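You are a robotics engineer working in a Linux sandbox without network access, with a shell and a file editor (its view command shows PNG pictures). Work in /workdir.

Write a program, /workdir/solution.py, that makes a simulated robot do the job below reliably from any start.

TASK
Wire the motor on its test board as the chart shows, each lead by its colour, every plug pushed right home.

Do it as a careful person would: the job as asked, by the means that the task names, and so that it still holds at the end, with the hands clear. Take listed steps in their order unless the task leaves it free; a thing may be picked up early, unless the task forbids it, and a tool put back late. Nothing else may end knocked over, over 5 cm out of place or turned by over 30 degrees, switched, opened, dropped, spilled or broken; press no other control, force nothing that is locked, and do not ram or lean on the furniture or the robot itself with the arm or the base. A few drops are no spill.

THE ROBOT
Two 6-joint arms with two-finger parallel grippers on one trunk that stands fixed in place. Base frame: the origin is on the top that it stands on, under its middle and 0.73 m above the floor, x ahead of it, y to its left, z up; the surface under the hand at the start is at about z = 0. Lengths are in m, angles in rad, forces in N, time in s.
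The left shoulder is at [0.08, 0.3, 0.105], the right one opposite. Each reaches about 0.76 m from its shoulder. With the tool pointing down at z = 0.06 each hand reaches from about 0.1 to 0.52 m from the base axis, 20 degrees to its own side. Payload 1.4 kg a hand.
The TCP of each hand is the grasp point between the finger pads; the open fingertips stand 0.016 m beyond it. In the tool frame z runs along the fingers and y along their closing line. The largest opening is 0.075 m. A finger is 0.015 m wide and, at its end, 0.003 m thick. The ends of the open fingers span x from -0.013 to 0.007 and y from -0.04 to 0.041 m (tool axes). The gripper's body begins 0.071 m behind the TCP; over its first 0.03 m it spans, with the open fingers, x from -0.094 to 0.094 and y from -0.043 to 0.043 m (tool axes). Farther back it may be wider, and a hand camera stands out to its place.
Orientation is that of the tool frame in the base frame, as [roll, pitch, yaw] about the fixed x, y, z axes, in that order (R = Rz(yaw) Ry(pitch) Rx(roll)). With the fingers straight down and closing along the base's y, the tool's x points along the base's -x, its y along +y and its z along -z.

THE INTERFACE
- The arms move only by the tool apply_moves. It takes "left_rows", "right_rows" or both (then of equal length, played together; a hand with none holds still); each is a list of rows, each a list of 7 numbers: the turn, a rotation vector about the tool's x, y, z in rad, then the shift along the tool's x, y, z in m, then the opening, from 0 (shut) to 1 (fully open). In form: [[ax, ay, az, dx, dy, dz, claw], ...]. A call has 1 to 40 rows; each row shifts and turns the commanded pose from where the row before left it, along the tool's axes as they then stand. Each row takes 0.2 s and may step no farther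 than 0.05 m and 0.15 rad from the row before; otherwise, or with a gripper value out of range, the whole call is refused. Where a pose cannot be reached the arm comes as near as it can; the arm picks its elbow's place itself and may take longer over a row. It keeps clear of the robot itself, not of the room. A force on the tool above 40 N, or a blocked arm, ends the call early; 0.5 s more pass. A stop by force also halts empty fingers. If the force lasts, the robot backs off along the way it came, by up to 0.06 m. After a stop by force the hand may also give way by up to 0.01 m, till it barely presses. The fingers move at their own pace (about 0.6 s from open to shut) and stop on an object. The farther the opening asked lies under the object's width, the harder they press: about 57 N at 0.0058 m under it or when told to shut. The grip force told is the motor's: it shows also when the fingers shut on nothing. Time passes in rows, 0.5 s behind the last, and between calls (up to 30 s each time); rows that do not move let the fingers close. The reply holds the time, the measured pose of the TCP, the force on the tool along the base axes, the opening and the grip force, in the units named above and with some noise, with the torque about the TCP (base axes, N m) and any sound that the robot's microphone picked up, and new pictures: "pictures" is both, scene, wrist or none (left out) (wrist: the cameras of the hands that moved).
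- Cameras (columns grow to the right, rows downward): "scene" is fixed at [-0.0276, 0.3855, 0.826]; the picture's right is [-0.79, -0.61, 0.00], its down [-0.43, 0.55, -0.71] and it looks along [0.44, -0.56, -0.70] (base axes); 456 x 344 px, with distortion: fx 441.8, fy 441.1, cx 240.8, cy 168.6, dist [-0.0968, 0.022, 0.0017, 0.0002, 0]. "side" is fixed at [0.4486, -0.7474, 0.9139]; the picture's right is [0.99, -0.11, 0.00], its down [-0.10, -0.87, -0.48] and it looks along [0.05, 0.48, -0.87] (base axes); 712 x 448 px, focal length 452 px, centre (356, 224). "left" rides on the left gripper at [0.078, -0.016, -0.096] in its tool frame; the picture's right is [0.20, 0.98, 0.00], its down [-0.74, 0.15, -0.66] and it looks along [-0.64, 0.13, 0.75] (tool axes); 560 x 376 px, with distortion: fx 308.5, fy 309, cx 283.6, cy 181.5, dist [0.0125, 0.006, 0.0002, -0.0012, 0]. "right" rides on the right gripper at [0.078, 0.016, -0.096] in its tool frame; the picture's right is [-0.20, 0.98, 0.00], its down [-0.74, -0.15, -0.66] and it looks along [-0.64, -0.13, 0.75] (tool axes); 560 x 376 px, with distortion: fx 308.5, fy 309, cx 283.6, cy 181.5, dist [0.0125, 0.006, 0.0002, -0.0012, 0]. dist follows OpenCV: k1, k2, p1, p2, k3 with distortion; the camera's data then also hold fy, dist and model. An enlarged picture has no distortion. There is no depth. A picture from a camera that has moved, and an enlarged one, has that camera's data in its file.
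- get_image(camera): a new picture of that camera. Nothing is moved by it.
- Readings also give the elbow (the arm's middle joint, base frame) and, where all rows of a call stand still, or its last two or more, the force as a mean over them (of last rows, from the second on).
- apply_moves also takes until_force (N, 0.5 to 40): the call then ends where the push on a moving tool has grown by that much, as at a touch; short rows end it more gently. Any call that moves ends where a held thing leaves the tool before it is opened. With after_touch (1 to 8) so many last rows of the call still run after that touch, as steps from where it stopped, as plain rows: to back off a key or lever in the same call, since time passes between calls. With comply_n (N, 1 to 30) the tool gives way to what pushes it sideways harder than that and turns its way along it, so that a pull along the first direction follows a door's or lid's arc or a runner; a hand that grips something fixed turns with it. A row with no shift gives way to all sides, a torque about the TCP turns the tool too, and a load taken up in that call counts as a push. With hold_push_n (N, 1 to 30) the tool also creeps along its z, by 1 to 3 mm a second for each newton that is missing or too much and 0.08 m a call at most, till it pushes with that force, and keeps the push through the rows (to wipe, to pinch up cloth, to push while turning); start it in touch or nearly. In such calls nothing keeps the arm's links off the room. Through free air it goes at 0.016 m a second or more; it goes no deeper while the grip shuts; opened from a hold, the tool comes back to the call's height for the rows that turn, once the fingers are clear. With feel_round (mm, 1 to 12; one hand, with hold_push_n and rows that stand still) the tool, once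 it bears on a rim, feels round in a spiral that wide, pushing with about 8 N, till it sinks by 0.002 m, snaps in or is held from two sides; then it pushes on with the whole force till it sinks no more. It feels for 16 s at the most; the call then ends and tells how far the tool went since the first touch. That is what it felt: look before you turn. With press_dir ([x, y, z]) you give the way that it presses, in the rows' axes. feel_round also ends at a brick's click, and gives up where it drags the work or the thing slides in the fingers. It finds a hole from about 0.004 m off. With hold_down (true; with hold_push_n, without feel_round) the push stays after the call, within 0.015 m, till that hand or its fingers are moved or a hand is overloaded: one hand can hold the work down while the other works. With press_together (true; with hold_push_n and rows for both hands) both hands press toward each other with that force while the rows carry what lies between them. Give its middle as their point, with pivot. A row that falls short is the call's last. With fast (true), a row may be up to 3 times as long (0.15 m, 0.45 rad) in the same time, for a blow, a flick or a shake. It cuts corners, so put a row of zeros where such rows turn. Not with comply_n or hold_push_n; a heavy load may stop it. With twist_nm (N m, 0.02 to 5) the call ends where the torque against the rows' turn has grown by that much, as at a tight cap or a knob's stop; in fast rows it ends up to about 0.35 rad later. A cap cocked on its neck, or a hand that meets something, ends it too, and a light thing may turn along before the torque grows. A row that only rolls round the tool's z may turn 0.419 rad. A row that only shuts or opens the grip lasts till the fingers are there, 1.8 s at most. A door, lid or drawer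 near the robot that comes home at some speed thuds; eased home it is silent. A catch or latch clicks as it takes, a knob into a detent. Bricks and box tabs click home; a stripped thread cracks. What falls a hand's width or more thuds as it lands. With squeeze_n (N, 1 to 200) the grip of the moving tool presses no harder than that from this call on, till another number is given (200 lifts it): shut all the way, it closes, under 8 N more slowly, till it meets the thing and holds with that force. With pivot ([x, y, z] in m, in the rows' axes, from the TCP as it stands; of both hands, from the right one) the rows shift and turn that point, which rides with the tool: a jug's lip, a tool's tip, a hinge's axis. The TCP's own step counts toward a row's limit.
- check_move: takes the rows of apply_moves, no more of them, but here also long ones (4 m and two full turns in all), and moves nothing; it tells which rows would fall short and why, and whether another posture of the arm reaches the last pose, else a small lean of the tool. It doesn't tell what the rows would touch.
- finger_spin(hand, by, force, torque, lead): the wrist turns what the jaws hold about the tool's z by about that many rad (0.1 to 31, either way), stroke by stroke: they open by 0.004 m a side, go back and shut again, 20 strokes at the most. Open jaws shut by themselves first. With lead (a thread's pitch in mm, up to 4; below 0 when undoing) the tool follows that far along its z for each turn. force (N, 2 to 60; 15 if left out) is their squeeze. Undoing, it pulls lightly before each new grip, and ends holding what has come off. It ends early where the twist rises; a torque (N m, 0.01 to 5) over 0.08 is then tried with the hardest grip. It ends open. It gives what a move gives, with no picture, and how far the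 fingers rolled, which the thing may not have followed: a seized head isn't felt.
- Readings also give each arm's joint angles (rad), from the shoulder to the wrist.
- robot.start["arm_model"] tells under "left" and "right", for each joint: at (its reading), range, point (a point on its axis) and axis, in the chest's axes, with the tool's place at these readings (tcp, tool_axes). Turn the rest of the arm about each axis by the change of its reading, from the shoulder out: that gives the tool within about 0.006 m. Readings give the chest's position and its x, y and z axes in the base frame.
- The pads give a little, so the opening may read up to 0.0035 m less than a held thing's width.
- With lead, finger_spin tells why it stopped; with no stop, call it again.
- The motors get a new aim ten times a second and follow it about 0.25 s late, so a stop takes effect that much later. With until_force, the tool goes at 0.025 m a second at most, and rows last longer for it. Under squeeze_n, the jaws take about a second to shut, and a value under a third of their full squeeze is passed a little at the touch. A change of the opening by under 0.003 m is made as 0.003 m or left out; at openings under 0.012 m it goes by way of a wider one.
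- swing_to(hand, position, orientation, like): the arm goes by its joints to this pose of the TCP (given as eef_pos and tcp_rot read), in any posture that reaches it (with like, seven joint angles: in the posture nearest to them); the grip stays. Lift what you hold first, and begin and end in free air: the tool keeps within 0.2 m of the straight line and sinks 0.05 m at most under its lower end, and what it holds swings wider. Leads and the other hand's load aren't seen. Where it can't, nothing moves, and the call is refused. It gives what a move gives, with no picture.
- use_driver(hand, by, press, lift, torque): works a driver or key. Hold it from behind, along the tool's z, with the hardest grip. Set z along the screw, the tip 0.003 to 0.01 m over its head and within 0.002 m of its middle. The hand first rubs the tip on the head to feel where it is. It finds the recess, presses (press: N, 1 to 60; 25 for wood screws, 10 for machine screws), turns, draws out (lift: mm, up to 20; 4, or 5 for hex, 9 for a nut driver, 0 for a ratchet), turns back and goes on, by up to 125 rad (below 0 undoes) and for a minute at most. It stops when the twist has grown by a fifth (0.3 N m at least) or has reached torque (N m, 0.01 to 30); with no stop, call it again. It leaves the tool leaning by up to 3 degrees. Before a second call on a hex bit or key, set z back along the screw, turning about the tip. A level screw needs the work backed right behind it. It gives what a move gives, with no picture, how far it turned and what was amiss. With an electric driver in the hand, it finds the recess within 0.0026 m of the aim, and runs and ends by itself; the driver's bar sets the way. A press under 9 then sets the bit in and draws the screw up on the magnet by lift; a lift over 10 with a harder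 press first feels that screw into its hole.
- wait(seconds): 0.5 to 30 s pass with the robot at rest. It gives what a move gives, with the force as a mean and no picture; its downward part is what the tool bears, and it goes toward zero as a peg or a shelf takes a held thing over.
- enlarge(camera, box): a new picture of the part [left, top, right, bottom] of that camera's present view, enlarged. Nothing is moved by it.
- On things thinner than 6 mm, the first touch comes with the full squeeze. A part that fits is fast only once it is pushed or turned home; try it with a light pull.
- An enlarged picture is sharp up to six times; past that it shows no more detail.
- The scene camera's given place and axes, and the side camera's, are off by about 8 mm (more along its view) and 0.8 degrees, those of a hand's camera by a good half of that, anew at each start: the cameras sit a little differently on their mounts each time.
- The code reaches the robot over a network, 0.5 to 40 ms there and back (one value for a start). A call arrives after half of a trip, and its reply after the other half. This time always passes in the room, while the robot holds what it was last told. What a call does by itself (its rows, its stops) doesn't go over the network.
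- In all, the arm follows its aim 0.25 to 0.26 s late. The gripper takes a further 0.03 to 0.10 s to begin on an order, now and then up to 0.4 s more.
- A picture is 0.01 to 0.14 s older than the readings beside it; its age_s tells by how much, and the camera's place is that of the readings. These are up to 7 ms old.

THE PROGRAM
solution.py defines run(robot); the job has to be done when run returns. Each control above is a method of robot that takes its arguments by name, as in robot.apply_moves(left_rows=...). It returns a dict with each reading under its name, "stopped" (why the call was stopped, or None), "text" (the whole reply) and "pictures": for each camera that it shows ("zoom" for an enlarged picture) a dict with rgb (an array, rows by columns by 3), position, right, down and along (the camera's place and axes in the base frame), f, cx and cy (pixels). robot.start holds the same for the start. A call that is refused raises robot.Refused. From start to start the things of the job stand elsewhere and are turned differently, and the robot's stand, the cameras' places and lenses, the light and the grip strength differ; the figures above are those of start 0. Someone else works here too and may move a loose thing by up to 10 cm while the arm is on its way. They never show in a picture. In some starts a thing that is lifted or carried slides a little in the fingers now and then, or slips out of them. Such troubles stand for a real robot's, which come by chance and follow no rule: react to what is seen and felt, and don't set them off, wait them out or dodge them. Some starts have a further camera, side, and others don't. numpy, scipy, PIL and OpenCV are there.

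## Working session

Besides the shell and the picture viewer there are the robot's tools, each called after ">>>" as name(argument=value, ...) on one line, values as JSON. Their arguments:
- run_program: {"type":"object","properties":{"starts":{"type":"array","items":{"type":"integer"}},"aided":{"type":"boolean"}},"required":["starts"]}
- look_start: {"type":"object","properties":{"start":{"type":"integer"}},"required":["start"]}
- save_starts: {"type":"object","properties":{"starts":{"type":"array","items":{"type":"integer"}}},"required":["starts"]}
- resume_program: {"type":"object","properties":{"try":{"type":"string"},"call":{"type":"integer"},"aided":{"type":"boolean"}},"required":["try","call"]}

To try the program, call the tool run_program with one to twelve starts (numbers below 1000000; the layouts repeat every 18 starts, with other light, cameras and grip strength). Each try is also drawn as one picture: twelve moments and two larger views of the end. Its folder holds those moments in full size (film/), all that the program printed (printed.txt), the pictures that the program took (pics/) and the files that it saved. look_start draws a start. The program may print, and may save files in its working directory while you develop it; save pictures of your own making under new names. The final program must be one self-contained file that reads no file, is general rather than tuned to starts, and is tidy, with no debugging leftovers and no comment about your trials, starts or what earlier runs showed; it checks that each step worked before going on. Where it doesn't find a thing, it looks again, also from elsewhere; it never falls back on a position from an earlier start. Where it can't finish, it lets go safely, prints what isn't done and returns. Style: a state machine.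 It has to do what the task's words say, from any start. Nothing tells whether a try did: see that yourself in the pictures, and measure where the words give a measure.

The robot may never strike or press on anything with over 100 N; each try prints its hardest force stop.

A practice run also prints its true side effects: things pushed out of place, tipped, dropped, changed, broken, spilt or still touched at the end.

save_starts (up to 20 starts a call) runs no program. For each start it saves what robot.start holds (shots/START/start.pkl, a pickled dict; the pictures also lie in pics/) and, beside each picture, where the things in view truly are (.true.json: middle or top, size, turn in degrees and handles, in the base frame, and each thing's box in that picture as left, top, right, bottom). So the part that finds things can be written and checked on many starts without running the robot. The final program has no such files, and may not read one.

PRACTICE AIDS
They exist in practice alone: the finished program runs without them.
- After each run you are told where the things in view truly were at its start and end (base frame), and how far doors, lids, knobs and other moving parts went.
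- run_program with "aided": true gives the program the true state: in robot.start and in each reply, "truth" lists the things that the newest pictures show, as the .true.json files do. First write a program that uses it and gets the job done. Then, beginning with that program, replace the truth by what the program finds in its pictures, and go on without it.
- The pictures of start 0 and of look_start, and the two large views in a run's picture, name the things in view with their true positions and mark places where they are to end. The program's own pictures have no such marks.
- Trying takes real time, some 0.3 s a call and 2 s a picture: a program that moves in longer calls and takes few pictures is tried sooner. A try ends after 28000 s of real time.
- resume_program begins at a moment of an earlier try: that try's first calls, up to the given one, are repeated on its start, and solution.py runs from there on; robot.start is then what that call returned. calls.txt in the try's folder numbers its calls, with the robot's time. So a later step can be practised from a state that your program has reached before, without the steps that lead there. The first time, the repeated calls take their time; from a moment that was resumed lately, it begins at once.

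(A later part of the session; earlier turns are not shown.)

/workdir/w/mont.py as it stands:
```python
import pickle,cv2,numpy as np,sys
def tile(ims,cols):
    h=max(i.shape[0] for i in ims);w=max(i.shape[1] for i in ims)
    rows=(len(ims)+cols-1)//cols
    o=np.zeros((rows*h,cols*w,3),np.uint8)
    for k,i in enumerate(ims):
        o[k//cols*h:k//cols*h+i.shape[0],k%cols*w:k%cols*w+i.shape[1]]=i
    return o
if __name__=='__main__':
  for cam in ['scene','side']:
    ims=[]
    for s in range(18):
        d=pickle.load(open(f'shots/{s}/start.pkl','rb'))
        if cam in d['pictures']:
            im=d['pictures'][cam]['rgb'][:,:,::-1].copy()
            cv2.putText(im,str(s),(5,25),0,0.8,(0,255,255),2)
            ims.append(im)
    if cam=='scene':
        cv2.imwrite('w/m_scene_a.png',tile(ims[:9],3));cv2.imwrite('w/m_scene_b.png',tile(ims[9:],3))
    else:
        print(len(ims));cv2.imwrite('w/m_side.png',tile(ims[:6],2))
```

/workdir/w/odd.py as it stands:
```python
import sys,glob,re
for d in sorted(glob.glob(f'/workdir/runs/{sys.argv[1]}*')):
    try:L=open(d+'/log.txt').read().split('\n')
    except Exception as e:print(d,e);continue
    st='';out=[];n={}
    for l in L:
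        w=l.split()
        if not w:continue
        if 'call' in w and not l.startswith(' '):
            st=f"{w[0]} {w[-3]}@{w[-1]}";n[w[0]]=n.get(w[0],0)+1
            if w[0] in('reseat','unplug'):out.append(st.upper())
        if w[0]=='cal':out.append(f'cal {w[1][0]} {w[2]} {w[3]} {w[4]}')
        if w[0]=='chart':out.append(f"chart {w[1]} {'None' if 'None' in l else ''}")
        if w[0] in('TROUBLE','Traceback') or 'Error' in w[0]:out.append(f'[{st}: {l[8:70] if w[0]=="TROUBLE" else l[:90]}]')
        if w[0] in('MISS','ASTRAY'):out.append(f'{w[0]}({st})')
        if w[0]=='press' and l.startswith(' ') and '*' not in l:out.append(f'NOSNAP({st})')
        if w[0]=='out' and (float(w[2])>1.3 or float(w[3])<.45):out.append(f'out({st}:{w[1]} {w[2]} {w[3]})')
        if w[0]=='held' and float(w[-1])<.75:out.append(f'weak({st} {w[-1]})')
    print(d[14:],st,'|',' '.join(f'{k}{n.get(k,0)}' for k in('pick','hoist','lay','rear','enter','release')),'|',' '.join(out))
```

```bash
cd /workdir; python3 w/odd.py 044; for r in 044_start16 044_start18 044_start20 044_start32 044_start15 044_start24 044_start28 044_start35; do echo == $r; grep -E "^  (plan|gap|grip)|TROUBLE" runs/$r/log.txt | cut -c1-130; done | head -230
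```

```text
044_start15 finish None@1298 | pick14 hoist5 lay4 rear14 enter10 release10 | cal l 8 0.79 True chart 0.88 None chart 0.87  cal r 8 0.6 True out(inspect None@1288:Z1 1.1 0.44)
044_start16 finish None@1824 | pick17 hoist5 lay5 rear15 enter17 release10 | cal l 9 0.65 True chart 0.86  [seek U1@37: no loose brown plug is seen] cal r 9 0.76 True [pick U1@159: the fingers do not get down to the plug] [pick U1@228: the fingers do not get down to the plug] weak(enter U1@418 0.73) MISS(enter U1@418) NOSNAP(press N@765) NOSNAP(press PE@1121) NOSNAP(press PE@1162) NOSNAP(press PE@1209) MISS(enter C2@1585) MISS(enter C2@1613)
044_start18 seek E@2596 | pick21 hoist6 lay4 rear12 enter18 release10 | cal r 9 1.14 True chart 0.75  MISS(enter U1@159) [pick E@572: the fingers do not get down to the plug] [pick E@592: the grip missed the plug] [pick E@655: the grip missed the plug] ASTRAY(seek E@679) ASTRAY(approach E@719) [approach E@719: what is to be looked at is out of sight] ASTRAY(seek E@728) ASTRAY(seek E@728) ASTRAY(seek E@728) ASTRAY(seek E@728) ASTRAY(seek E@728) ASTRAY(seek E@728) ASTRAY(seek E@728) ASTRAY(seek E@728) ASTRAY(seek E@728) ASTRAY(seek E@728) ASTRAY(seek E@728) ASTRAY(seek E@728) [seek E@728: no loose green plug is seen] ASTRAY(seek E@810) ASTRAY(seek E@810) [approach E@857: the plug is not where it was] ASTRAY(seek E@862) [seek E@862: no loose green plug is seen] [pick E@920: a move was stopped: stopped in row 8 (right hand): the arm was] NOSNAP(press Z2@1329) MISS(enter Z2@1372) NOSNAP(press Z2@1406) ASTRAY(press Z2@1462) ASTRAY(press Z2@1462) ASTRAY(press Z2@1462) ASTRAY(press Z2@1462) NOSNAP(press Z2@1462) [press Z2@1462: the plug lies across the fingers] [approach Z2@1524: the plug is not where it was] [plan Z2@1543: the white plug is out of reach] UNPLUG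 Z2@1544 NOSNAP(press Z2@1719) weak(press Z2@1719 0.69) MISS(enter Z2@1764) ASTRAY(press Z2@1797) ASTRAY(press Z2@1797) NOSNAP(press Z2@1797) [press Z2@1797: the plug lies across the fingers] [plan Z2@1859: the white plug is out of reach] [approach Z2@1863: the plug is not where it was] UNPLUG Z2@1868 [seek E@2045: no clear way] [seek E@2084: no clear way] ASTRAY(seek E@2106) [seek E@2106: no loose green plug is seen] [pick E@2190: the fingers do not get down to the plug] ASTRAY(seek E@2205) [seek E@2205: no loose green plug is seen] ASTRAY(seek E@2253) [pick E@2300: the fingers do not get down to the plug] [seek E@2326: no clear way] [pick E@2352: the fingers do not get down to the plug] [pick E@2426: the fingers do not get down to the plug] ASTRAY(seek E@2455) ASTRAY(seek E@2455) ASTRAY(seek E@2455) ASTRAY(seek E@2455) ASTRAY(seek E@2455) ASTRAY(seek E@2455) ASTRAY(seek E@2455) [seek E@2455: no loose green plug is seen] ASTRAY(seek E@2511) ASTRAY(seek E@2511) [pick E@2569: the fingers do not get down to the plug]
044_start20 finish None@1450 | pick17 hoist5 lay6 rear16 enter10 release10 | cal l 8 0.65 True chart 0.88  [seek U1@34: no loose brown plug is seen] [pick E@684: the fingers do not get down to the plug] out(release Z2@1423:Z2 0.5 0.43)
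044_start24 finish None@1675 | pick12 hoist8 lay2 rear17 enter17 release12 | cal r 8 0.91 True chart 0.81  weak(hover Z2@385 0.7) MISS(enter E@508) NOSNAP(press E@544) NOSNAP(press E@589) MISS(enter E@638) weak(hover C2@726 0.58) [hover C2@726: the plug in the hand is not seen] [plan C2@747: the white plug is out of reach] [plan C2@751: the white plug is out of reach] UNPLUG C2@752 weak(hover Z2@812 0.66) weak(hover C2@912 0.7) ASTRAY(press C2@935) NOSNAP(press E@1573) out(inspect E@1646:L 0.4 0.43) out(inspect E@1646:U1 0.6 0.26) out(inspect None@1653:U1 0.0 0.37) out(inspect None@1665:C2 15.0 0.12)
044_start28 finish None@1993 | pick16 hoist5 lay6 rear16 enter11 release12 | cal l 8 0.88 True chart 0.79  cal r 9 0.74 True [move_over Z1@841: a move was stopped: stopped in row 4 (right hand): the arm was] [move_over Z1@909: a move was stopped: stopped in row 4 (right hand): the arm was] [move_over Z1@950: a move was stopped: stopped in row 4 (right hand): the arm was] out(drop Z1@983:Z1 1.5 0.6) out(move_over Z1@996:Z1 1.6 0.64) [move_over Z1@996: a move was stopped: stopped in row 4 (right hand): the arm was] out(drop Z1@1026:Z1 1.6 0.59) out(move_over Z1@1039:Z1 1.8 0.6) [move_over Z1@1039: a move was stopped: stopped in row 4 (right hand): the arm was] out(drop Z1@1069:Z1 1.8 0.62) out(move_over Z1@1082:Z1 1.9 0.63) [move_over Z1@1082: a move was stopped: stopped in row 4 (right hand): the arm was] out(drop Z1@1111:Z1 2.0 0.63) out(move_over Z1@1124:Z1 2.5 0.59) [move_over Z1@1124: a move was stopped: stopped in row 4 (right hand): the arm was] out(drop Z1@1154:Z1 2.3 0.62) out(move_over Z1@1167:Z1 2.7 0.64) [move_over Z1@1167: a move was stopped: stopped in row 4 (right hand): the arm was] out(drop Z1@1195:Z1 2.8 0.6) out(move_over Z1@1208:Z1 2.7 0.65) [move_over Z1@1208: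 a move was stopped: stopped in row 4 (right hand): the arm was] out(drop Z1@1238:Z1 3.1 0.61) out(move_over Z1@1251:Z1 3.1 0.64) [move_over Z1@1251: a move was stopped: stopped in row 4 (right hand): the arm was] out(drop Z1@1281:Z1 3.2 0.56) out(move_over Z1@1294:Z1 3.4 0.61) [move_over Z1@1294: a move was stopped: stopped in row 4 (right hand): the arm was] out(drop Z1@1322:Z1 3.7 0.62) out(move_over Z1@1335:Z1 3.7 0.6) [move_over Z1@1335: a move was stopped: stopped in row 4 (right hand): the arm was] out(drop Z1@1365:Z1 4.0 0.62) out(move_over Z1@1378:Z1 4.0 0.61) NOSNAP(press PE@1449) out(release PE@1462:PE 5.1 0.7) RESEAT PE@1470 out(reseat PE@1470:PE 5.3 0.64) ASTRAY(pick Z1@1625) out(inspect None@1983:Z1 1.0 0.36)
044_start32 finish None@2261 | pick18 hoist5 lay3 rear14 enter20 release10 | cal l 8 0.68 True chart 0.83  weak(hover U1@127 0.73) NOSNAP(press U2@421) NOSNAP(press U2@472) NOSNAP(press U2@519) [approach E@739: the plug is not where it was] [approach E@750: the plug is not where it was] [approach E@758: the plug is not where it was] [rear E@805: a move was stopped: stopped in row 8 (left hand): the held thi] NOSNAP(press PE@1079) [pick C1@1195: the grip missed the plug] [pick C1@1227: the fingers do not get down to the plug] [pick C1@1263: the grip missed the plug] [seek C1@1282: no clear way] [seek C1@1316: no loose red plug is seen] [seek C1@1356: no clear way] [seek C1@1388: no clear way] [pick C1@1439: the fingers do not get down to the plug] MISS(enter C2@1552) weak(hover Z2@1641 0.74) NOSNAP(press Z2@1664) weak(press Z2@1664 0.63) MISS(enter Z2@1711) NOSNAP(press Z2@1742) weak(press Z2@1742 0.69) [enter Z2@1787: the plug lies across the fingers] weak(hover Z2@1889 0.73) NOSNAP(press Z2@1906) out(release C1@2144:C1 -0.2 0.35) out(release Z1@2230:Z1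 1.1 0.42) out(inspect None@2251:C2 0.6 0.44)
044_start35 finish None@2007 | pick11 hoist5 lay2 rear11 enter10 release10 | cal l 9 0.93 True chart 0.81  ASTRAY(press L@263) MISS(enter Z2@753) cal r 8 1.21 True [move_over Z2@802: a move was stopped: stopped in row 4 (right hand): the arm was] [move_over Z2@864: a move was stopped: stopped in row 4 (right hand): the arm was] [move_over Z2@901: a move was stopped: stopped in row 4 (right hand): the arm was] [move_over Z2@938: a move was stopped: stopped in row 4 (right hand): the arm was] [move_over Z2@986: a move was stopped: stopped in row 4 (right hand): the arm was] [move_over Z2@1023: a move was stopped: stopped in row 4 (right hand): the arm was] [move_over Z2@1062: a move was stopped: stopped in row 4 (right hand): the arm was] [move_over Z2@1098: a move was stopped: stopped in row 4 (right hand): the arm was] out(drop Z2@1127:Z2 1.6 0.79) out(move_over Z2@1144:Z2 1.5 0.81) [move_over Z2@1144: a move was stopped: stopped in row 4 (right hand): the arm was] [move_over Z2@1183: a move was stopped: stopped in row 4 (right hand): the arm was] [move_over Z2@1220: a move was stopped: stopped in row 4 (right hand): the arm was] out(move_over Z2@1259:Z2 1.7 0.78) [move_over Z2@1259: a move was stopped: stopped in row 4 (right hand): the arm was] [move_over Z2@1297: a move was stopped: stopped in row 4 (right hand): the arm was] [move_over Z2@1336: a move was stopped: stopped in row 4 (right hand): the arm was] [move_over Z2@1380: a move was stopped: stopped in row 4 (right hand): the arm was] [move_over Z2@1419: a move was stopped: stopped in row 4 (right hand): the arm was] out(move_over Z2@1462:Z2 5.7 0.0) [move_over Z2@1462: a move was stopped: stopped in row 4 (right hand): the arm was] [move_over Z2@1510: a move was stopped: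 stopped in row 4 (right hand): the arm was] [move_over Z2@1556: a move was stopped: stopped in row 4 (right hand): the arm was] [move_over Z2@1596: a move was stopped: stopped in row 4 (right hand): the arm was] RESEAT Z2@1633 NOSNAP(press Z2@1645)
== 044_start16
TROUBLE no loose brown plug is seen
  plan right [0.296 0.186 0.006] 164 1.43 1 [  0.   0. -15.] 131
  gap 0.024283185307179586 [-6.682  2.419 -9.852]
TROUBLE the fingers do not get down to the plug
  plan left [0.289 0.178 0.006] 147 1.22 -1 [ 12. -15. -25.] 142
  gap 0.018000000000000002 [-6.844 -1.962 -7.715]
TROUBLE the fingers do not get down to the plug
  plan left [0.293 0.173 0.006] 145 1.31 1 [  0. -30.   5.] 160
  gap 0.03428318530717959 [ 1.765 -7.471 -3.545]
  grip 0.0103 [-5.971 -0.241 12.491] 122
  plan left [ 0.23  -0.045  0.006] -136 1.56 1 [0. 0. 0.] 19
  gap 0.018532514261583023 [ 3.505 -2.31   0.429]
  grip 0.0106 [-6.944  2.542  9.495] 91
  plan left [-0.269 -0.005  0.006] -178 1.6 1 [ 0.  0. -5.] 0
  gap 0.028 [2.988 1.008 3.525]
  grip 0.0106 [-1.91   1.417  6.354] 74
  plan left [ 0.247 -0.09   0.006] 170 1.68 1 [0. 0. 0.] 4
  gap 0.028 [ 1.669  0.116 -0.242]
  grip 0.0108 [-2.428  2.526 10.188] 91
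  plan left [-0.272  0.004  0.006] 177 1.49 1 [ 0.  0. -5.] 2
  gap 0.028 [3.73  0.414 1.546]
  grip 0.0106 [-2.341  1.445  8.189] 86
  plan right [0.304 0.256 0.006] 167 1.56 1 [ 0.  0. -5.] 110
  gap 0.028 [3.475 2.318 0.77 ]
  grip 0.0108 [-0.154  2.09   9.365] 86
  plan left [ 0.211 -0.073  0.006] -138 1.65 1 [ 0.  0. -5.] 0
  gap 0.028 [-0.89  -1.563 -0.023]
  grip 0.0106 [-3.323  0.221  9.6  ] 87
  plan left [ 0.262 -0.066  0.006] -16 1.68 -1 [0. 0. 5.] 74
  gap 0.018000000000000002 [ 1.556 -3.265  4.605]
  grip 0.0108 [-5.54   2.358  5.52 ] -72
  plan left [ 0.069 -0.183  0.006] -92 1.7 1 [0. 5. 5.] 14
  gap 0.03428318530717959 [-0.267 -2.238  3.86 ]
  grip 0.0106 [-2.277  0.105  6.14 ] 86
  plan left [0.324 0.098 0.006] 175 1.7 1 [ 0. -5. 35.] 74
  gap 0.018000000000000002 [-0.207 -6.099 -3.531]
  grip 0.0106 [-3.955 -0.426 14.552] 125
  plan left [ 0.254 -0.113  0.006] -143 1.4 1 [0. 0. 0.] 23
  gap 0.028 [-0.364 -0.415  0.669]
  grip 0.0106 [-2.867  1.592  9.027] 93
  plan left [ 0.288 -0.139  0.006] -44 1.72 1 [  0.   0. -20.] 10
  gap 0.028 [-0.33  -6.038  0.506]
  grip 0.0106 [-1.364  0.439 10.313] 62
  plan left [ 0.276 -0.039  0.006] -154 1.64 1 [ 0.  0. 10.] 10
  gap 0.028 [ 0.806 -2.31   0.142]
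  grip 0.0106 [-5.532  1.353  9.853] 101
  plan left [ 0.357 -0.036  0.006] 10 1.49 -1 [ 0.  0. 25.] 73
  gap 0.028 [ 0.439 -4.889 -1.469]
  grip 0.0103 [-3.929  2.037 12.213] -65
  plan left [ 0.202 -0.18   0.006] -78 1.73 1 [0. 0. 0.] 4
  gap 0.028 [-0.129 -1.319  2.235]
  grip 0.0106 [-2.073  0.148  7.627] 88
== 044_start18
  plan right [0.24  0.145 0.006] -176 1.65 1 [ 0.  0. 35.] 43
  gap 0.028 [ 6.68  -5.442 -2.291]
  grip 0.0103 [-6.273 -2.977 14.92 ] 124
  plan right [ 0.221 -0.085  0.006] -143 1.74 1 [ 0.  0. -5.] 0
  gap 0.028 [-0.595  0.631  2.304]
  grip 0.0105 [-2.396  1.441  7.669] 81
  plan right [-0.277 -0.057  0.006] -146 1.79 1 [ 0.  0. -5.] 0
  gap 0.028 [-0.25   2.364 -4.126]
  grip 0.0105 [-2.11  -3.464 13.77 ] 86
  plan right [ 0.205 -0.16   0.006] -158 1.77 1 [ 0.  0. -5.] 0
  gap 0.028 [-1.029  0.425  1.326]
  grip 0.0106 [-1.66   2.324  8.814] 86
  plan right [-0.259  0.039  0.006] 154 1.74 -1 [ 0.  0. -5.] 35
  gap 0.018000000000000002 [-0.913 -0.777  5.518]
  grip 0.0106 [-2.172  0.936  4.348] -85
  plan right [-0.242 -0.065  0.006] -134 1.55 1 [ 0. 10. -5.] 20
  gap 0.018000000000000002 [-0.2    1.215  5.316]
  grip 0.0106 [-2.28   1.235  4.624] 72
  plan right [0.178 0.25  0.006] 159 1.64 1 [  0. -35. -10.] 126
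  gap 0.028 [ 4.855  3.684 -7.588]
TROUBLE the fingers do not get down to the plug
  plan right [0.178 0.252 0.006] 161 1.71 1 [  0. -35. -10.] 156
  gap 0.028 [ 6.307  4.472 -7.229]
  grip 0.0 [-0.843  0.856  9.834] 86
TROUBLE the grip missed the plug
  plan right [0.186 0.261 0.006] 151 1.28 1 [-12. -30. -25.] 234
  gap 0.019035115919371626 [-0.293  5.735 -6.145]
  grip 0.0 [ 0.954 -8.028 15.127] 76
TROUBLE the grip missed the plug
  plan right [0.185 0.273 0.006] 146 1.33 1 [ 12. -40. -15.] 227
TROUBLE what is to be looked at is out of sight
TROUBLE no loose green plug is seen
  plan right [0.189 0.276 0.006] 136 1.26 1 [ 12. -40. -20.] 296
TROUBLE the plug is not where it was
TROUBLE no loose green plug is seen
  plan right [0.183 0.273 0.006] 150 1.53 1 [  0. -40. -20.] 209
TROUBLE a move was stopped: stopped in row 8 (right hand): the arm was blocked (hand on something outside); the commanded pose is 
  plan right [0.225 0.033 0.006] -180 1.8 1 [0. 0. 5.] 10
  gap 0.028 [ 2.217 -0.726  0.132]
  grip 0.0106 [-4.234  1.342 10.064] 95
  plan right [ 0.279 -0.134  0.006] -38 1.72 1 [ 0.  0. -5.] 0
  gap 0.028 [ 2.853 -1.816  3.022]
  grip 0.0106 [-1.625  0.963  7.041] 89
  plan right [ 0.23  -0.043  0.006] 171 1.78 1 [ 0.  0. -5.] 22
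  gap 0.018000000000000002 [1.193 2.004 1.892]
  grip 0.0106 [-1.594  1.234  8.119] 86
  plan right [ 0.324 -0.15   0.006] -23 1.75 1 [-12.   0. -15.] 21
  gap 0.03428318530717959 [ 4.293 -3.684  2.005]
  grip 0.0105 [-0.336 -0.071  8.044] 84
TROUBLE the plug lies across the fingers
  plan right [ 0.163 -0.124  0.006] -2 1.57 1 [-36. -10.  15.] 218
TROUBLE the plug is not where it was
TROUBLE the white plug is out of reach
  plan right [ 0.257 -0.09   0.006] -48 1.49 1 [ 0.  0. -5.] 3
  gap 0.028 [ 3.097 -0.183  2.1  ]
  grip 0.0106 [-2.785 -1.677  7.875] 88
TROUBLE the plug lies across the fingers
TROUBLE the white plug is out of reach
  plan right [ 0.161 -0.132  0.006] 17 1.78 -1 [  0.  40. -20.] 231
TROUBLE the plug is not where it was
  plan right [ 0.258 -0.032  0.006] -49 1.79 1 [ 0.  0. -5.] 0
  gap 0.028 [ 1.907 -1.113  3.445]
  grip 0.0105 [-1.666 -0.718  6.727] 88
TROUBLE no clear way
TROUBLE no clear way
TROUBLE no loose green plug is seen
  plan right [0.184 0.273 0.006] 149 1.5 1 [  0. -40. -20.] 179
  gap 0.03428318530717959 [  2.769   6.357 -11.124]
TROUBLE the fingers do not get down to the plug
TROUBLE no loose green plug is seen
  plan right [0.186 0.273 0.006] 150 1.46 1 [  0. -40. -20.] 216
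  gap 0.03428318530717959 [  1.755   6.09  -11.087]
TROUBLE the fingers do not get down to the plug
TROUBLE no clear way
  plan right [0.182 0.274 0.006] 149 1.53 1 [  0. -40. -20.] 239
  gap 0.03428318530717959 [  1.899   6.231 -10.9  ]
TROUBLE the fingers do not get down to the plug
  plan right [0.182 0.274 0.006] 148 1.44 -1 [ 12. -40.  35.] 266
  gap 0.03428318530717959 [  2.607   5.578 -12.085]
TROUBLE the fingers do not get down to the plug
TROUBLE no loose green plug is seen
  plan right [0.181 0.273 0.006] 148 1.37 1 [-24. -20. -30.] 243
  gap 0.03428318530717959 [ -0.045   6.535 -11.512]
TROUBLE the fingers do not get down to the plug
== 044_start20
TROUBLE no loose brown plug is seen
  plan left [0.361 0.086 0.006] 164 1.52 1 [  0. -10.  35.] 93
  gap 0.018000000000000002 [ 1.597 -8.24  -3.931]
  grip 0.0103 [-4.418 -0.076 14.581] 125
  plan left [ 0.237 -0.085  0.006] -169 1.7 1 [0. 0. 0.] 4
  gap 0.028 [ 1.395 -1.283 -0.078]
  grip 0.0106 [-3.951  1.761  9.743] 91
  plan left [-0.244  0.044  0.006] 179 1.62 1 [0. 0. 0.] 4
  gap 0.028 [3.289 3.115 3.641]
  grip 0.0106 [-0.562  1.801  6.243] 83
  plan left [ 0.289 -0.135  0.006] 165 1.79 1 [0. 0. 5.] 7
  gap 0.028 [ 2.154 -1.946 -0.194]
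  grip 0.0106 [-4.24   3.388 10.317] 96
  plan left [-0.212  0.08   0.006] 114 1.65 -1 [ 0.  0. -5.] 35
  gap 0.028 [0.1   0.618 1.025]
  grip 0.0104 [-3.418 -0.871  8.833] -93
  plan left [-0.248  0.069  0.006] 157 1.74 1 [12.  0. -5.] 14
  gap 0.03428318530717959 [6.156 0.748 0.056]
  grip 0.0106 [-2.159  4.441 10.019] 86
  plan left [0.304 0.169 0.006] 159 1.73 1 [ 12. -15.  25.] 74
  gap 0.03684955592153876 [ 4.829 -6.907 -2.893]
  grip 0.0104 [-6.457  2.669 15.792] 126
  plan left [ 0.253 -0.03   0.006] -150 1.76 1 [0. 0. 5.] 47
  gap 0.018000000000000002 [ 4.978 -0.675 -8.044]
TROUBLE the fingers do not get down to the plug
  plan left [ 0.254 -0.03   0.006] -150 1.6 1 [0. 0. 5.] 77
  gap 0.018000000000000002 [ 5.42  -0.189  2.29 ]
  grip 0.0106 [-6.23   4.351  7.987] 96
  plan left [ 0.253 -0.065  0.006] -4 1.73 -1 [0. 0. 0.] 38
  gap 0.028 [2.056 1.263 4.882]
  grip 0.0106 [-2.135  2.352  4.398] -75
  plan left [ 0.215 -0.177  0.006] -68 1.74 1 [0. 0. 0.] 4
  gap 0.028 [-0.704 -3.159  1.236]
  grip 0.0106 [-1.136 -2.683  8.625] 93
  plan left [0.256 0.066 0.006] -178 1.78 1 [ 0. -5. 10.] 18
  gap 0.024936693123223275 [ 3.763 -2.854 -2.916]
  grip 0.0104 [-5.338  3.098 12.442] 101
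  plan left [ 0.31  -0.139  0.006] 0 1.76 -1 [0. 0. 5.] 42
  gap 0.028 [ 1.088 -1.379  0.691]
  grip 0.0106 [-4.106  3.646  9.132] -88
  plan left [ 0.243 -0.2    0.006] -66 1.76 1 [ 0.  0. -5.] 0
  gap 0.028 [ 0.493 -5.77   1.334]
  grip 0.0104 [-1.187 -3.882  8.435] 91
  plan left [ 0.235 -0.021  0.006] -173 1.78 1 [0. 0. 0.] 4
  gap 0.027357139277111978 [ 1.166 -1.549  0.548]
  grip 0.0106 [-4.132  2.55   9.405] 92
  plan left [ 0.32  -0.136  0.006] -20 1.78 -1 [ 0.  0. 10.] 46
  gap 0.028 [ 0.085 -3.358 -0.231]
  grip 0.0104 [-5.265  2.863 10.869] -80
  plan left [ 0.241 -0.188  0.006] -73 1.76 1 [ 0.  0. -5.] 0
  gap 0.028 [ 0.361 -3.947  0.544]
  grip 0.0106 [-2.353 -4.733  9.549] 88
== 044_start32
  plan left [0.249 0.145 0.006] -175 1.58 1 [ 0. -5. 15.] 22
  gap 0.018000000000000002 [ 3.47  -4.799 -2.708]
  grip 0.0104 [-6.926  5.53  13.435] 106
  plan left [-0.284 -0.043  0.006] -155 1.43 1 [ 0.  0. -5.] 15
  gap 0.028 [ 4.094  3.64  -0.657]
  grip 0.0106 [-1.327  2.198 10.264] 85
  plan left [ 0.246 -0.066  0.006] -150 1.69 1 [ 0.  0. -5.] 0
  gap 0.028 [-0.497 -0.009  1.453]
  grip 0.0106 [-2.851  0.371  8.66 ] 88
  plan left [-0.212  0.053  0.006] -162 1.59 1 [ 0.  0. 10.] 10
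  gap 0.028 [5.616 1.07  4.564]
  grip 0.0106 [-3.598  4.794  5.544] 87
  plan left [0.243 0.235 0.006] 169 1.53 1 [ 12. -15.  20.] 69
TROUBLE the plug is not where it was
  plan left [0.246 0.237 0.006] 170 1.57 1 [ 12. -15.  20.] 69
TROUBLE the plug is not where it was
  plan left [0.254 0.232 0.006] 168 1.46 1 [ 12. -15.  20.] 77
TROUBLE the plug is not where it was
  plan left [0.24  0.242 0.006] 170 1.63 1 [ 12. -15.  20.] 69
  gap 0.024283185307179586 [ 4.879 -5.329 -3.287]
  grip 0.0103 [-2.646  0.131 13.088] 110
TROUBLE a move was stopped: stopped in row 8 (left hand): the held thing left the tool; the commanded pose is now the measured one
  plan left [0.269 0.133 0.006] 95 1.72 1 [12.  0. -5.] 14
  gap 0.024283185307179586 [ 4.396 -3.364 -1.371]
  grip 0.0103 [-0.217  5.114 11.611] 85
  plan left [ 0.267 -0.058  0.006] 1 1.61 -1 [ 0.  0. -5.] 35
  gap 0.028 [0.395 0.513 3.616]
  grip 0.0106 [-2.582  2.223  6.565] -84
  plan left [ 0.265 -0.069  0.006] -33 1.55 1 [  0.   0. -10.] 4
  gap 0.028 [-1.304 -6.477  4.205]
  grip 0.0104 [ 2.48  -1.202  6.67 ] 83
  plan left [0.321 0.076 0.006] -163 1.39 1 [  0. -10.  15.] 52
  gap 0.028 [ 2.1   -6.291 -0.015]
  grip 0.0 [-5.904 -0.776 11.623] 108
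TROUBLE the grip missed the plug
  plan left [0.331 0.073 0.006] -168 1.56 1 [ 0.  0. 35.] 73
  gap 0.018000000000000002 [ -2.396  -0.401 -10.683]
TROUBLE the fingers do not get down to the plug
```

```bash
cd /workdir; python3 w/f.py 044_start18 film 4 0.62 0,9,10,11,12,13,14,15; ls runs/044_start18 | head; ls runs/044_start18/film | head -20; cat w/lib.py
```

```text
/workdir/runs/044_start18 67
calls.pkl
calls.txt
film
film.png
log.pkl
log.txt
pics
printed.txt
solution.py
00_0s.png
01_73s.png
02_159s.png
03_311s.png
04_601s.png
05_836s.png
06_1146s.png
07_1568s.png
08_2154s.png
09_2518s.png
10_2946s.png
11_3290s.png
import glob,pickle,json,sys,os,time
sys.path.insert(0,'/workdir/w')
for f in sorted(glob.glob('/workdir/s/*.py')):exec(compile(open(f).read(),f,'exec'))
from mont import tile
np.set_printoptions(precision=4,suppress=True,linewidth=170)
def truth(s,name):
    out=[]
    for f in glob.glob(f'/workdir/shots/{s}/pics/*.true.json'):
        for t in json.load(open(f))['things']:
            if t['name']==name and all(t['centre']!=o['centre'] for o in out):out.append(t)
    return out
def bgr(v): return np.ascontiguousarray(np.clip(np.nan_to_num(v.rgb if hasattr(v,'rgb') else v),0,255)[...,::-1].astype('u1'))
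def dots(im,uv,c,r=1):
    for u in np.reshape(uv,(-1,2)):
        if np.abs(u).max()<3000:cv2.circle(im,tuple((u*16).astype(int)),r*16,c,-1,cv2.LINE_AA,4)
def show(ims,cols,s=1,name='/workdir/w/a.png'):
    cv2.imwrite(name,tile([cv2.resize(i,None,fx=s,fy=s,interpolation=cv2.INTER_AREA if s<1 else cv2.INTER_CUBIC) for i in ims],cols))
def fat(d):
    v=View.__new__(View);v.__dict__.update(d);v.whole=d['whole'].astype('f4');v.rgb=np.where(d['mask'][...,None],np.float32(np.nan),v.whole);return v
def last(): return sorted(glob.glob('/workdir/runs/*'))[-1]
def load(d=None): return pickle.load(open((d or last())+'/log.pkl','rb'))
def label(im,t): cv2.putText(im,str(t),(4,18),0,.6,(0,255,255),2);return im
```

View /workdir/w/a.png

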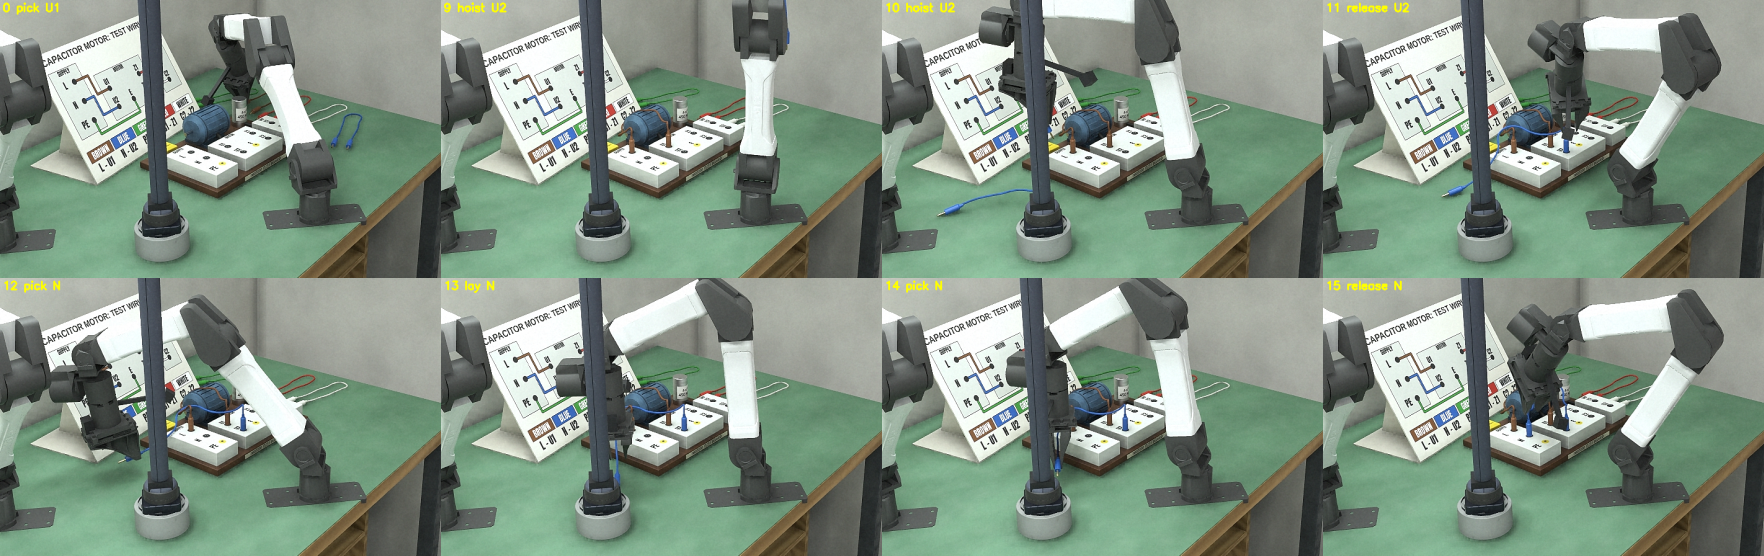

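```bash
cd /workdir; cat > w/t32.py <<'E'
import glob,re,numpy as np
for d in sorted(glob.glob('/workdir/runs/0[34]*')):
    try:L=open(d+'/log.txt').read().split('\n')
    except:continue
    cur=None
    for l in L+['  plan x']:
        if l.startswith('  plan '):
            if cur and cur['big']:print(d[14:],cur['t'])
            m=re.search(r'(-?1) \[([^\]]*)\] (\d+)$',l)
            cur=None
            if m:
                s,r,t=map(float,m.group(2).split());cur=dict(big=abs(r)>=20 or abs(t)>=35,t=re.sub(' +',' ',l[7:]),done=False)
        elif cur and not cur['done']:
            if l.startswith('  gap'):cur['t']+=' | gap %.3f %s'%(float(l.split()[1]),re.sub(' +',' ',l[l.index('['):]))
            if l.startswith('  grip'):cur['t']+=' |'+re.sub(' +',' ',l)
            if l.startswith('TROUBLE'):cur['t']+=' '+l[:40];cur['done']=True
            if l.startswith(('rear','lay','hoist')):cur['done']=True
E
python3 w/t32.py | grep -v 044_start18 | cut -c1-200 | tail -60
```

```text
040_start10 left [0.352 0.176 0.006] 165 1.71 1 [ 12. -15. 35.] 80 | gap 0.024 [ 3.794 -8.332 -6.062] | grip 0.0104 [-3.932 0.066 16.5 ] 122
040_start11 left [0.2 0.168 0.006] 78 1.53 -1 [ 0. 40. 40.] 295 | gap 0.018 [ 5.935 1.683 -5.141] | grip 0.0 [-5.171 1.326 13.391] -61 TROUBLE the grip missed the plug
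040_start12 left [0.32 0.037 0.006] -161 1.7 1 [ 0. 0. 35.] 43 | gap 0.028 [ 3.717 -7.325 -2.528] | grip 0.0103 [-6.75 3.817 15.556] 125
040_start13 left [0.289 0.103 0.006] 174 1.59 1 [ 0. 0. 35.] 43 | gap 0.018 [-0.061 -6.585 -3.926] | grip 0.0102 [-5.452 -0.222 15.597] 120
040_start13 left [0.284 0.19 0.006] -166 1.72 1 [ 0. -15. 35.] 66 | gap 0.018 [ 4.119 -5.043 -5.195] | grip 0.0105 [-4.479 1.42 17.452] 125
040_start14 left [0.242 0.242 0.006] 169 1.55 1 [ 0. -25. 5.] 114 | gap 0.026 [ 6.626 -2.395 3.725] | grip 0.0 [-4.5 0.794 9.038] 98 TROUBLE the grip missed the plug
040_start14 left [0.186 0.093 0.006] 97 1.74 1 [ 0. 25. -20.] 188 | gap 0.028 [ 1.982 4.511 -7.116] | grip 0.0101 [-5.448 -0.269 15.782] 68
040_start2 left [0.347 0.085 0.006] 162 1.43 1 [ 0. -5. 35.] 64 | gap 0.018 [ -3.038 -2.476 -11.358] TROUBLE the fingers do not get down to t
040_start2 left [0.355 0.063 0.006] 172 1.4 1 [ 0. 0. 35.] 62 | gap 0.034 [-2.589 -1.971 -6.019] | grip 0.0103 [-0.585 -3.659 12.402] 125
040_start2 left [0.299 0.17 0.006] 158 1.64 1 [ 0. -25. 10.] 118 TROUBLE the plug is not where it was
040_start2 left [0.304 0.173 0.006] 158 1.5 1 [ 0. -30. 5.] 123 | gap 0.024 [ 5.273 -4.399 -3.937] | grip 0.0103 [-2.971 0.925 14.127] 113
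040_start4 left [0.324 0.16 0.006] -171 1.51 1 [ 0. 0. 35.] 43 | gap 0.028 [ 2.4 -8.466 -2.517] | grip 0.0103 [-5.796 2.319 14.595] 125
040_start7 right [0.269 0.216 0.006] -176 1.73 1 [ 0. -25. 15.] 122 | gap 0.034 [ 5.274 -0.503 -6.646] | grip 0.0104 [-1.686 0.123 14.9 ] 117
040_start8 left [0.335 0.088 0.006] 168 1.49 1 [ 0. -15. 35.] 68 | gap 0.027 [ 2.171 -6.766 -5.021] | grip 0.0103 [-4.302 1.706 16.04 ] 125
040_start8 left [0.333 0.176 0.006] 108 1.2 1 [ 0. -35. -20.] 193 | gap 0.034 [ 4.611 0.953 -9.081] TROUBLE the fingers do not get down to t
043_start10 left [0.353 0.175 0.006] 165 1.74 1 [ 12. -15. 35.] 80 | gap 0.024 [ 5.473 -7.895 -6.218] | grip 0.0104 [-4.578 1.249 17.41 ] 122
043_start11 left [0.294 0.206 0.006] -168 1.61 1 [12. -5. 35.] 65 | gap 0.024 [ 6.109 -5.728 -2.392] | grip 0.0105 [-4.575 2.747 13.22 ] 124
043_start17 left [-0.004 -0.135 0.006] -159 1.53 1 [ 12. -35. -5.] 217 | gap 0.028 [ 4.831 0.013 -17.874] TROUBLE the fingers do not get down to t
043_start17 right [ 0.203 -0.244 0.006] -79 1.69 -1 [-36. -40. 20.] 428 TROUBLE the plug is not where it was
043_start17 right [ 0.202 -0.244 0.006] -80 1.66 -1 [-36. -40. 20.] 429 TROUBLE the plug is not where it was
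044_start15 left [0.325 0.12 0.006] -172 1.63 1 [ 0. -15. 35.] 66 | gap 0.018 [ 3.536 -5.539 -5.215] | grip 0.0104 [-4.298 0.741 16.631] 124
044_start16 left [0.293 0.173 0.006] 145 1.31 1 [ 0. -30. 5.] 160 | gap 0.034 [ 1.765 -7.471 -3.545] | grip 0.0103 [-5.971 -0.241 12.491] 122
044_start16 left [0.324 0.098 0.006] 175 1.7 1 [ 0. -5. 35.] 74 | gap 0.018 [-0.207 -6.099 -3.531] | grip 0.0106 [-3.955 -0.426 14.552] 125
044_start20 left [0.361 0.086 0.006] 164 1.52 1 [ 0. -10. 35.] 93 | gap 0.018 [ 1.597 -8.24 -3.931] | grip 0.0103 [-4.418 -0.076 14.581] 125
044_start28 left [0.353 0.176 0.006] 166 1.68 1 [ 12. -15. 35.] 80 | gap 0.024 [ 6.022 -10.253 -5.909] | grip 0.0105 [-5.757 0.677 18.191] 122
044_start32 left [0.331 0.073 0.006] -168 1.56 1 [ 0. 0. 35.] 73 | gap 0.018 [ -2.396 -0.401 -10.683] TROUBLE the fingers do not get down to t
044_start35 left [0.306 0.182 0.006] 158 1.58 1 [ 12. -10. 35.] 72 | gap 0.029 [ 3.958 -8.545 -5.761] | grip 0.0103 [-4.691 3.392 16.892] 122
```

```bash
cd /workdir; grep -l layouts.pkl w/*.py; cat w/t26.py | head -40; sed -n 1,60p s/g_plugs.py
```

```text
w/lay.py
w/t16.py
w/t18.py
w/t19.py
w/t20.py
w/t21.py
w/t22.py
w/t25.py
w/t26.py
w/t27.py
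exec(open('lib.py').read())
L=pickle.load(open('layouts.pkl','rb'))
class R: pass
def P(*a):pass
for s in (1,17,8,14,12,0,5,6):
    r=R();r.start=pickle.load(open(f'../shots/{s}/start.pkl','rb'))
    j=Job(r);j.B,j.C=L[s];j.arm=j.worker=min(j.arms,key=lambda a:np.linalg.norm(a.base-j.B[:3,3]));j.colour='green'
    o=j.other();o.read=np.array([np.sign(o.base[1])*.6,-.55,.35,1,0,0])
    for n in (('U1','U2','E','C1','C2') if s!=6 else ('L','N','PE','Z1','Z2')):
        j.socket=n;j.landed=j.side(j.hole(n));j.paid_out['green']=[];out=[]
        for k in range(3):
            h=j.hole(n)*[1,1,0];sp=j.landing(h);line=unit(sp-h);p=Plug(h+(TRAILING+MIDDLE)*line+BODY_RADIUS*UP,line);j.paid_out['green'].append(p.at(MIDDLE))
            g,c=plan_grasp(j.arm,p,j.solids()) if k==0 else (None,0)
            out.append(f'{ap(inv(j.B),sp)[:2].round(2)}->{ap(inv(j.B),p.at(MIDDLE))[:2].round(2)}'+(f' way {g and g.way} c{c:.0f}' if k==0 else ''))
        print(s,n,*out)


# --------------------------------------------------------------- the plugs
# The plug's side, from the pin's tip to the cable: how far back, and the radius there.
PROFILE = np.array([(0, 1), (2.5, 1.9), (16.8, 1.9), (16.8, 5.5), (17.3, 6), (44.7, 6), (46.8, 4.5), (46.8, 3.8), (54.8, 2.6)]) / 1000
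PIN_RADIUS, PIN_LENGTH, BODY_RADIUS, MIDDLE = .002, .0168, .006, .0315


def spots(along, across, outline=0):
    return np.array([(a, b, 0, outline) for a in along for b in across]) / 1000


# What a plug looks like: whether gold or its own colour is meant, marks as plug_points takes them, and a weight.
LOOSE_PATTERN = [(False, spots([20, 24, 28, 32, 36, 40, 43], [-4, 0, 4]), 1.), (False, spots([50, 53, 57, 61], [0]), .4),
                 (True, spots([3, 6, 9], [0]), .4), (False, spots([21, 28, 35, 42], [-8.5, 8.5]), -.6),
                 (False, spots([12, 14], [-4.5, 4.5], 4.5), -.6), (False, spots([51, 55], [-5.5, 5.5], -3), -.4)]
HELD_PATTERN = [(False, spots([20, 23, 26, 32], [-4.5, 0, 4.5]), 1.), (True, spots([-3, -6], [0]), -.7), (True, spots([2, 5, 8], [0]), .3),
                (False, spots([17.5], [-3, 3], 4), .4), (False, spots([15], [-4, 4], 4.5), -.5), (False, spots([20, 23, 26], [-7.5, 7.5]), -.5)]


class Plug:
    """A plug by its pin's tip and its direction toward that tip."""

    def __init__(self, tip, axis, score=0.):
        self.tip, self.axis, self.score = np.asarray(tip, float), unit(axis), score

    def at(self, back):
        return self.tip - np.multiply.outer(back, self.axis)

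    def moved(self, T):
        return Plug(ap(T, self.tip), self.axis @ T[:3, :3].T, self.score)


def plug_points(tip, axis, marks):
    """Points of plugs seen from the origin. A mark is: back from the tip, across the view, toward the camera, toward the tip's outline."""
    across = unit(np.cross(axis, tip))[..., None, :]
    tip, axis = tip[..., None, :], axis[..., None, :]
    middle = tip - marks[:, :1] * axis
    away = np.sign((middle * axis).sum(-1, keepdims=True))
    return middle + marks[:, 1:2] * across + (marks[:, 2:3] + away * marks[:, 3:]) * np.cross(axis, across)


def plug_edges(profile=PROFILE):
    """Marks on the plug's outline and ridges, each with a second one a little way along its edge."""
    tip, nose, root, front, shoulder, taper, rear, cone, end = profile
    pairs = []
    for a, b, count in ((nose, root, 5), (shoulder, taper, 14), (cone, end, 4)):
        pairs += [[(*(a + (t + dt) * (b - a)) * [1, side], 0, 0) for dt in (0, .02)] for t in np.linspace(.12, .85, count) for side in (-1, 1)]
    for (s, r), angles in ((front, (22, 35, 45, 55, 62, 118, 125, 135, 145, 158)), (tip, (60, 75, 90, 105, 120))):
        pairs += [[(s, r * np.cos(a), 0, r * np.sin(a)) for a in rad([b, b + 3])] for b in angles]
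    for (s, r), angles in ((taper, range(45, 136, 15)), (rear, range(45, 136, 15)), (end, (65, 90, 115))):
        pairs += [[(s, r * np.cos(a), r * np.sin(a), 0) for a in rad([b, b + 3])] for b in angles]
    return np.swapaxes(pairs, 0, 1)


def colour_maps(rgb, colour, blur):
    return [cv2.GaussianBlur(likeness(rgb, name), (0, 0), blur) for name in (colour, 'gold')]


def match_plugs(view, maps, guesses, pattern):
```

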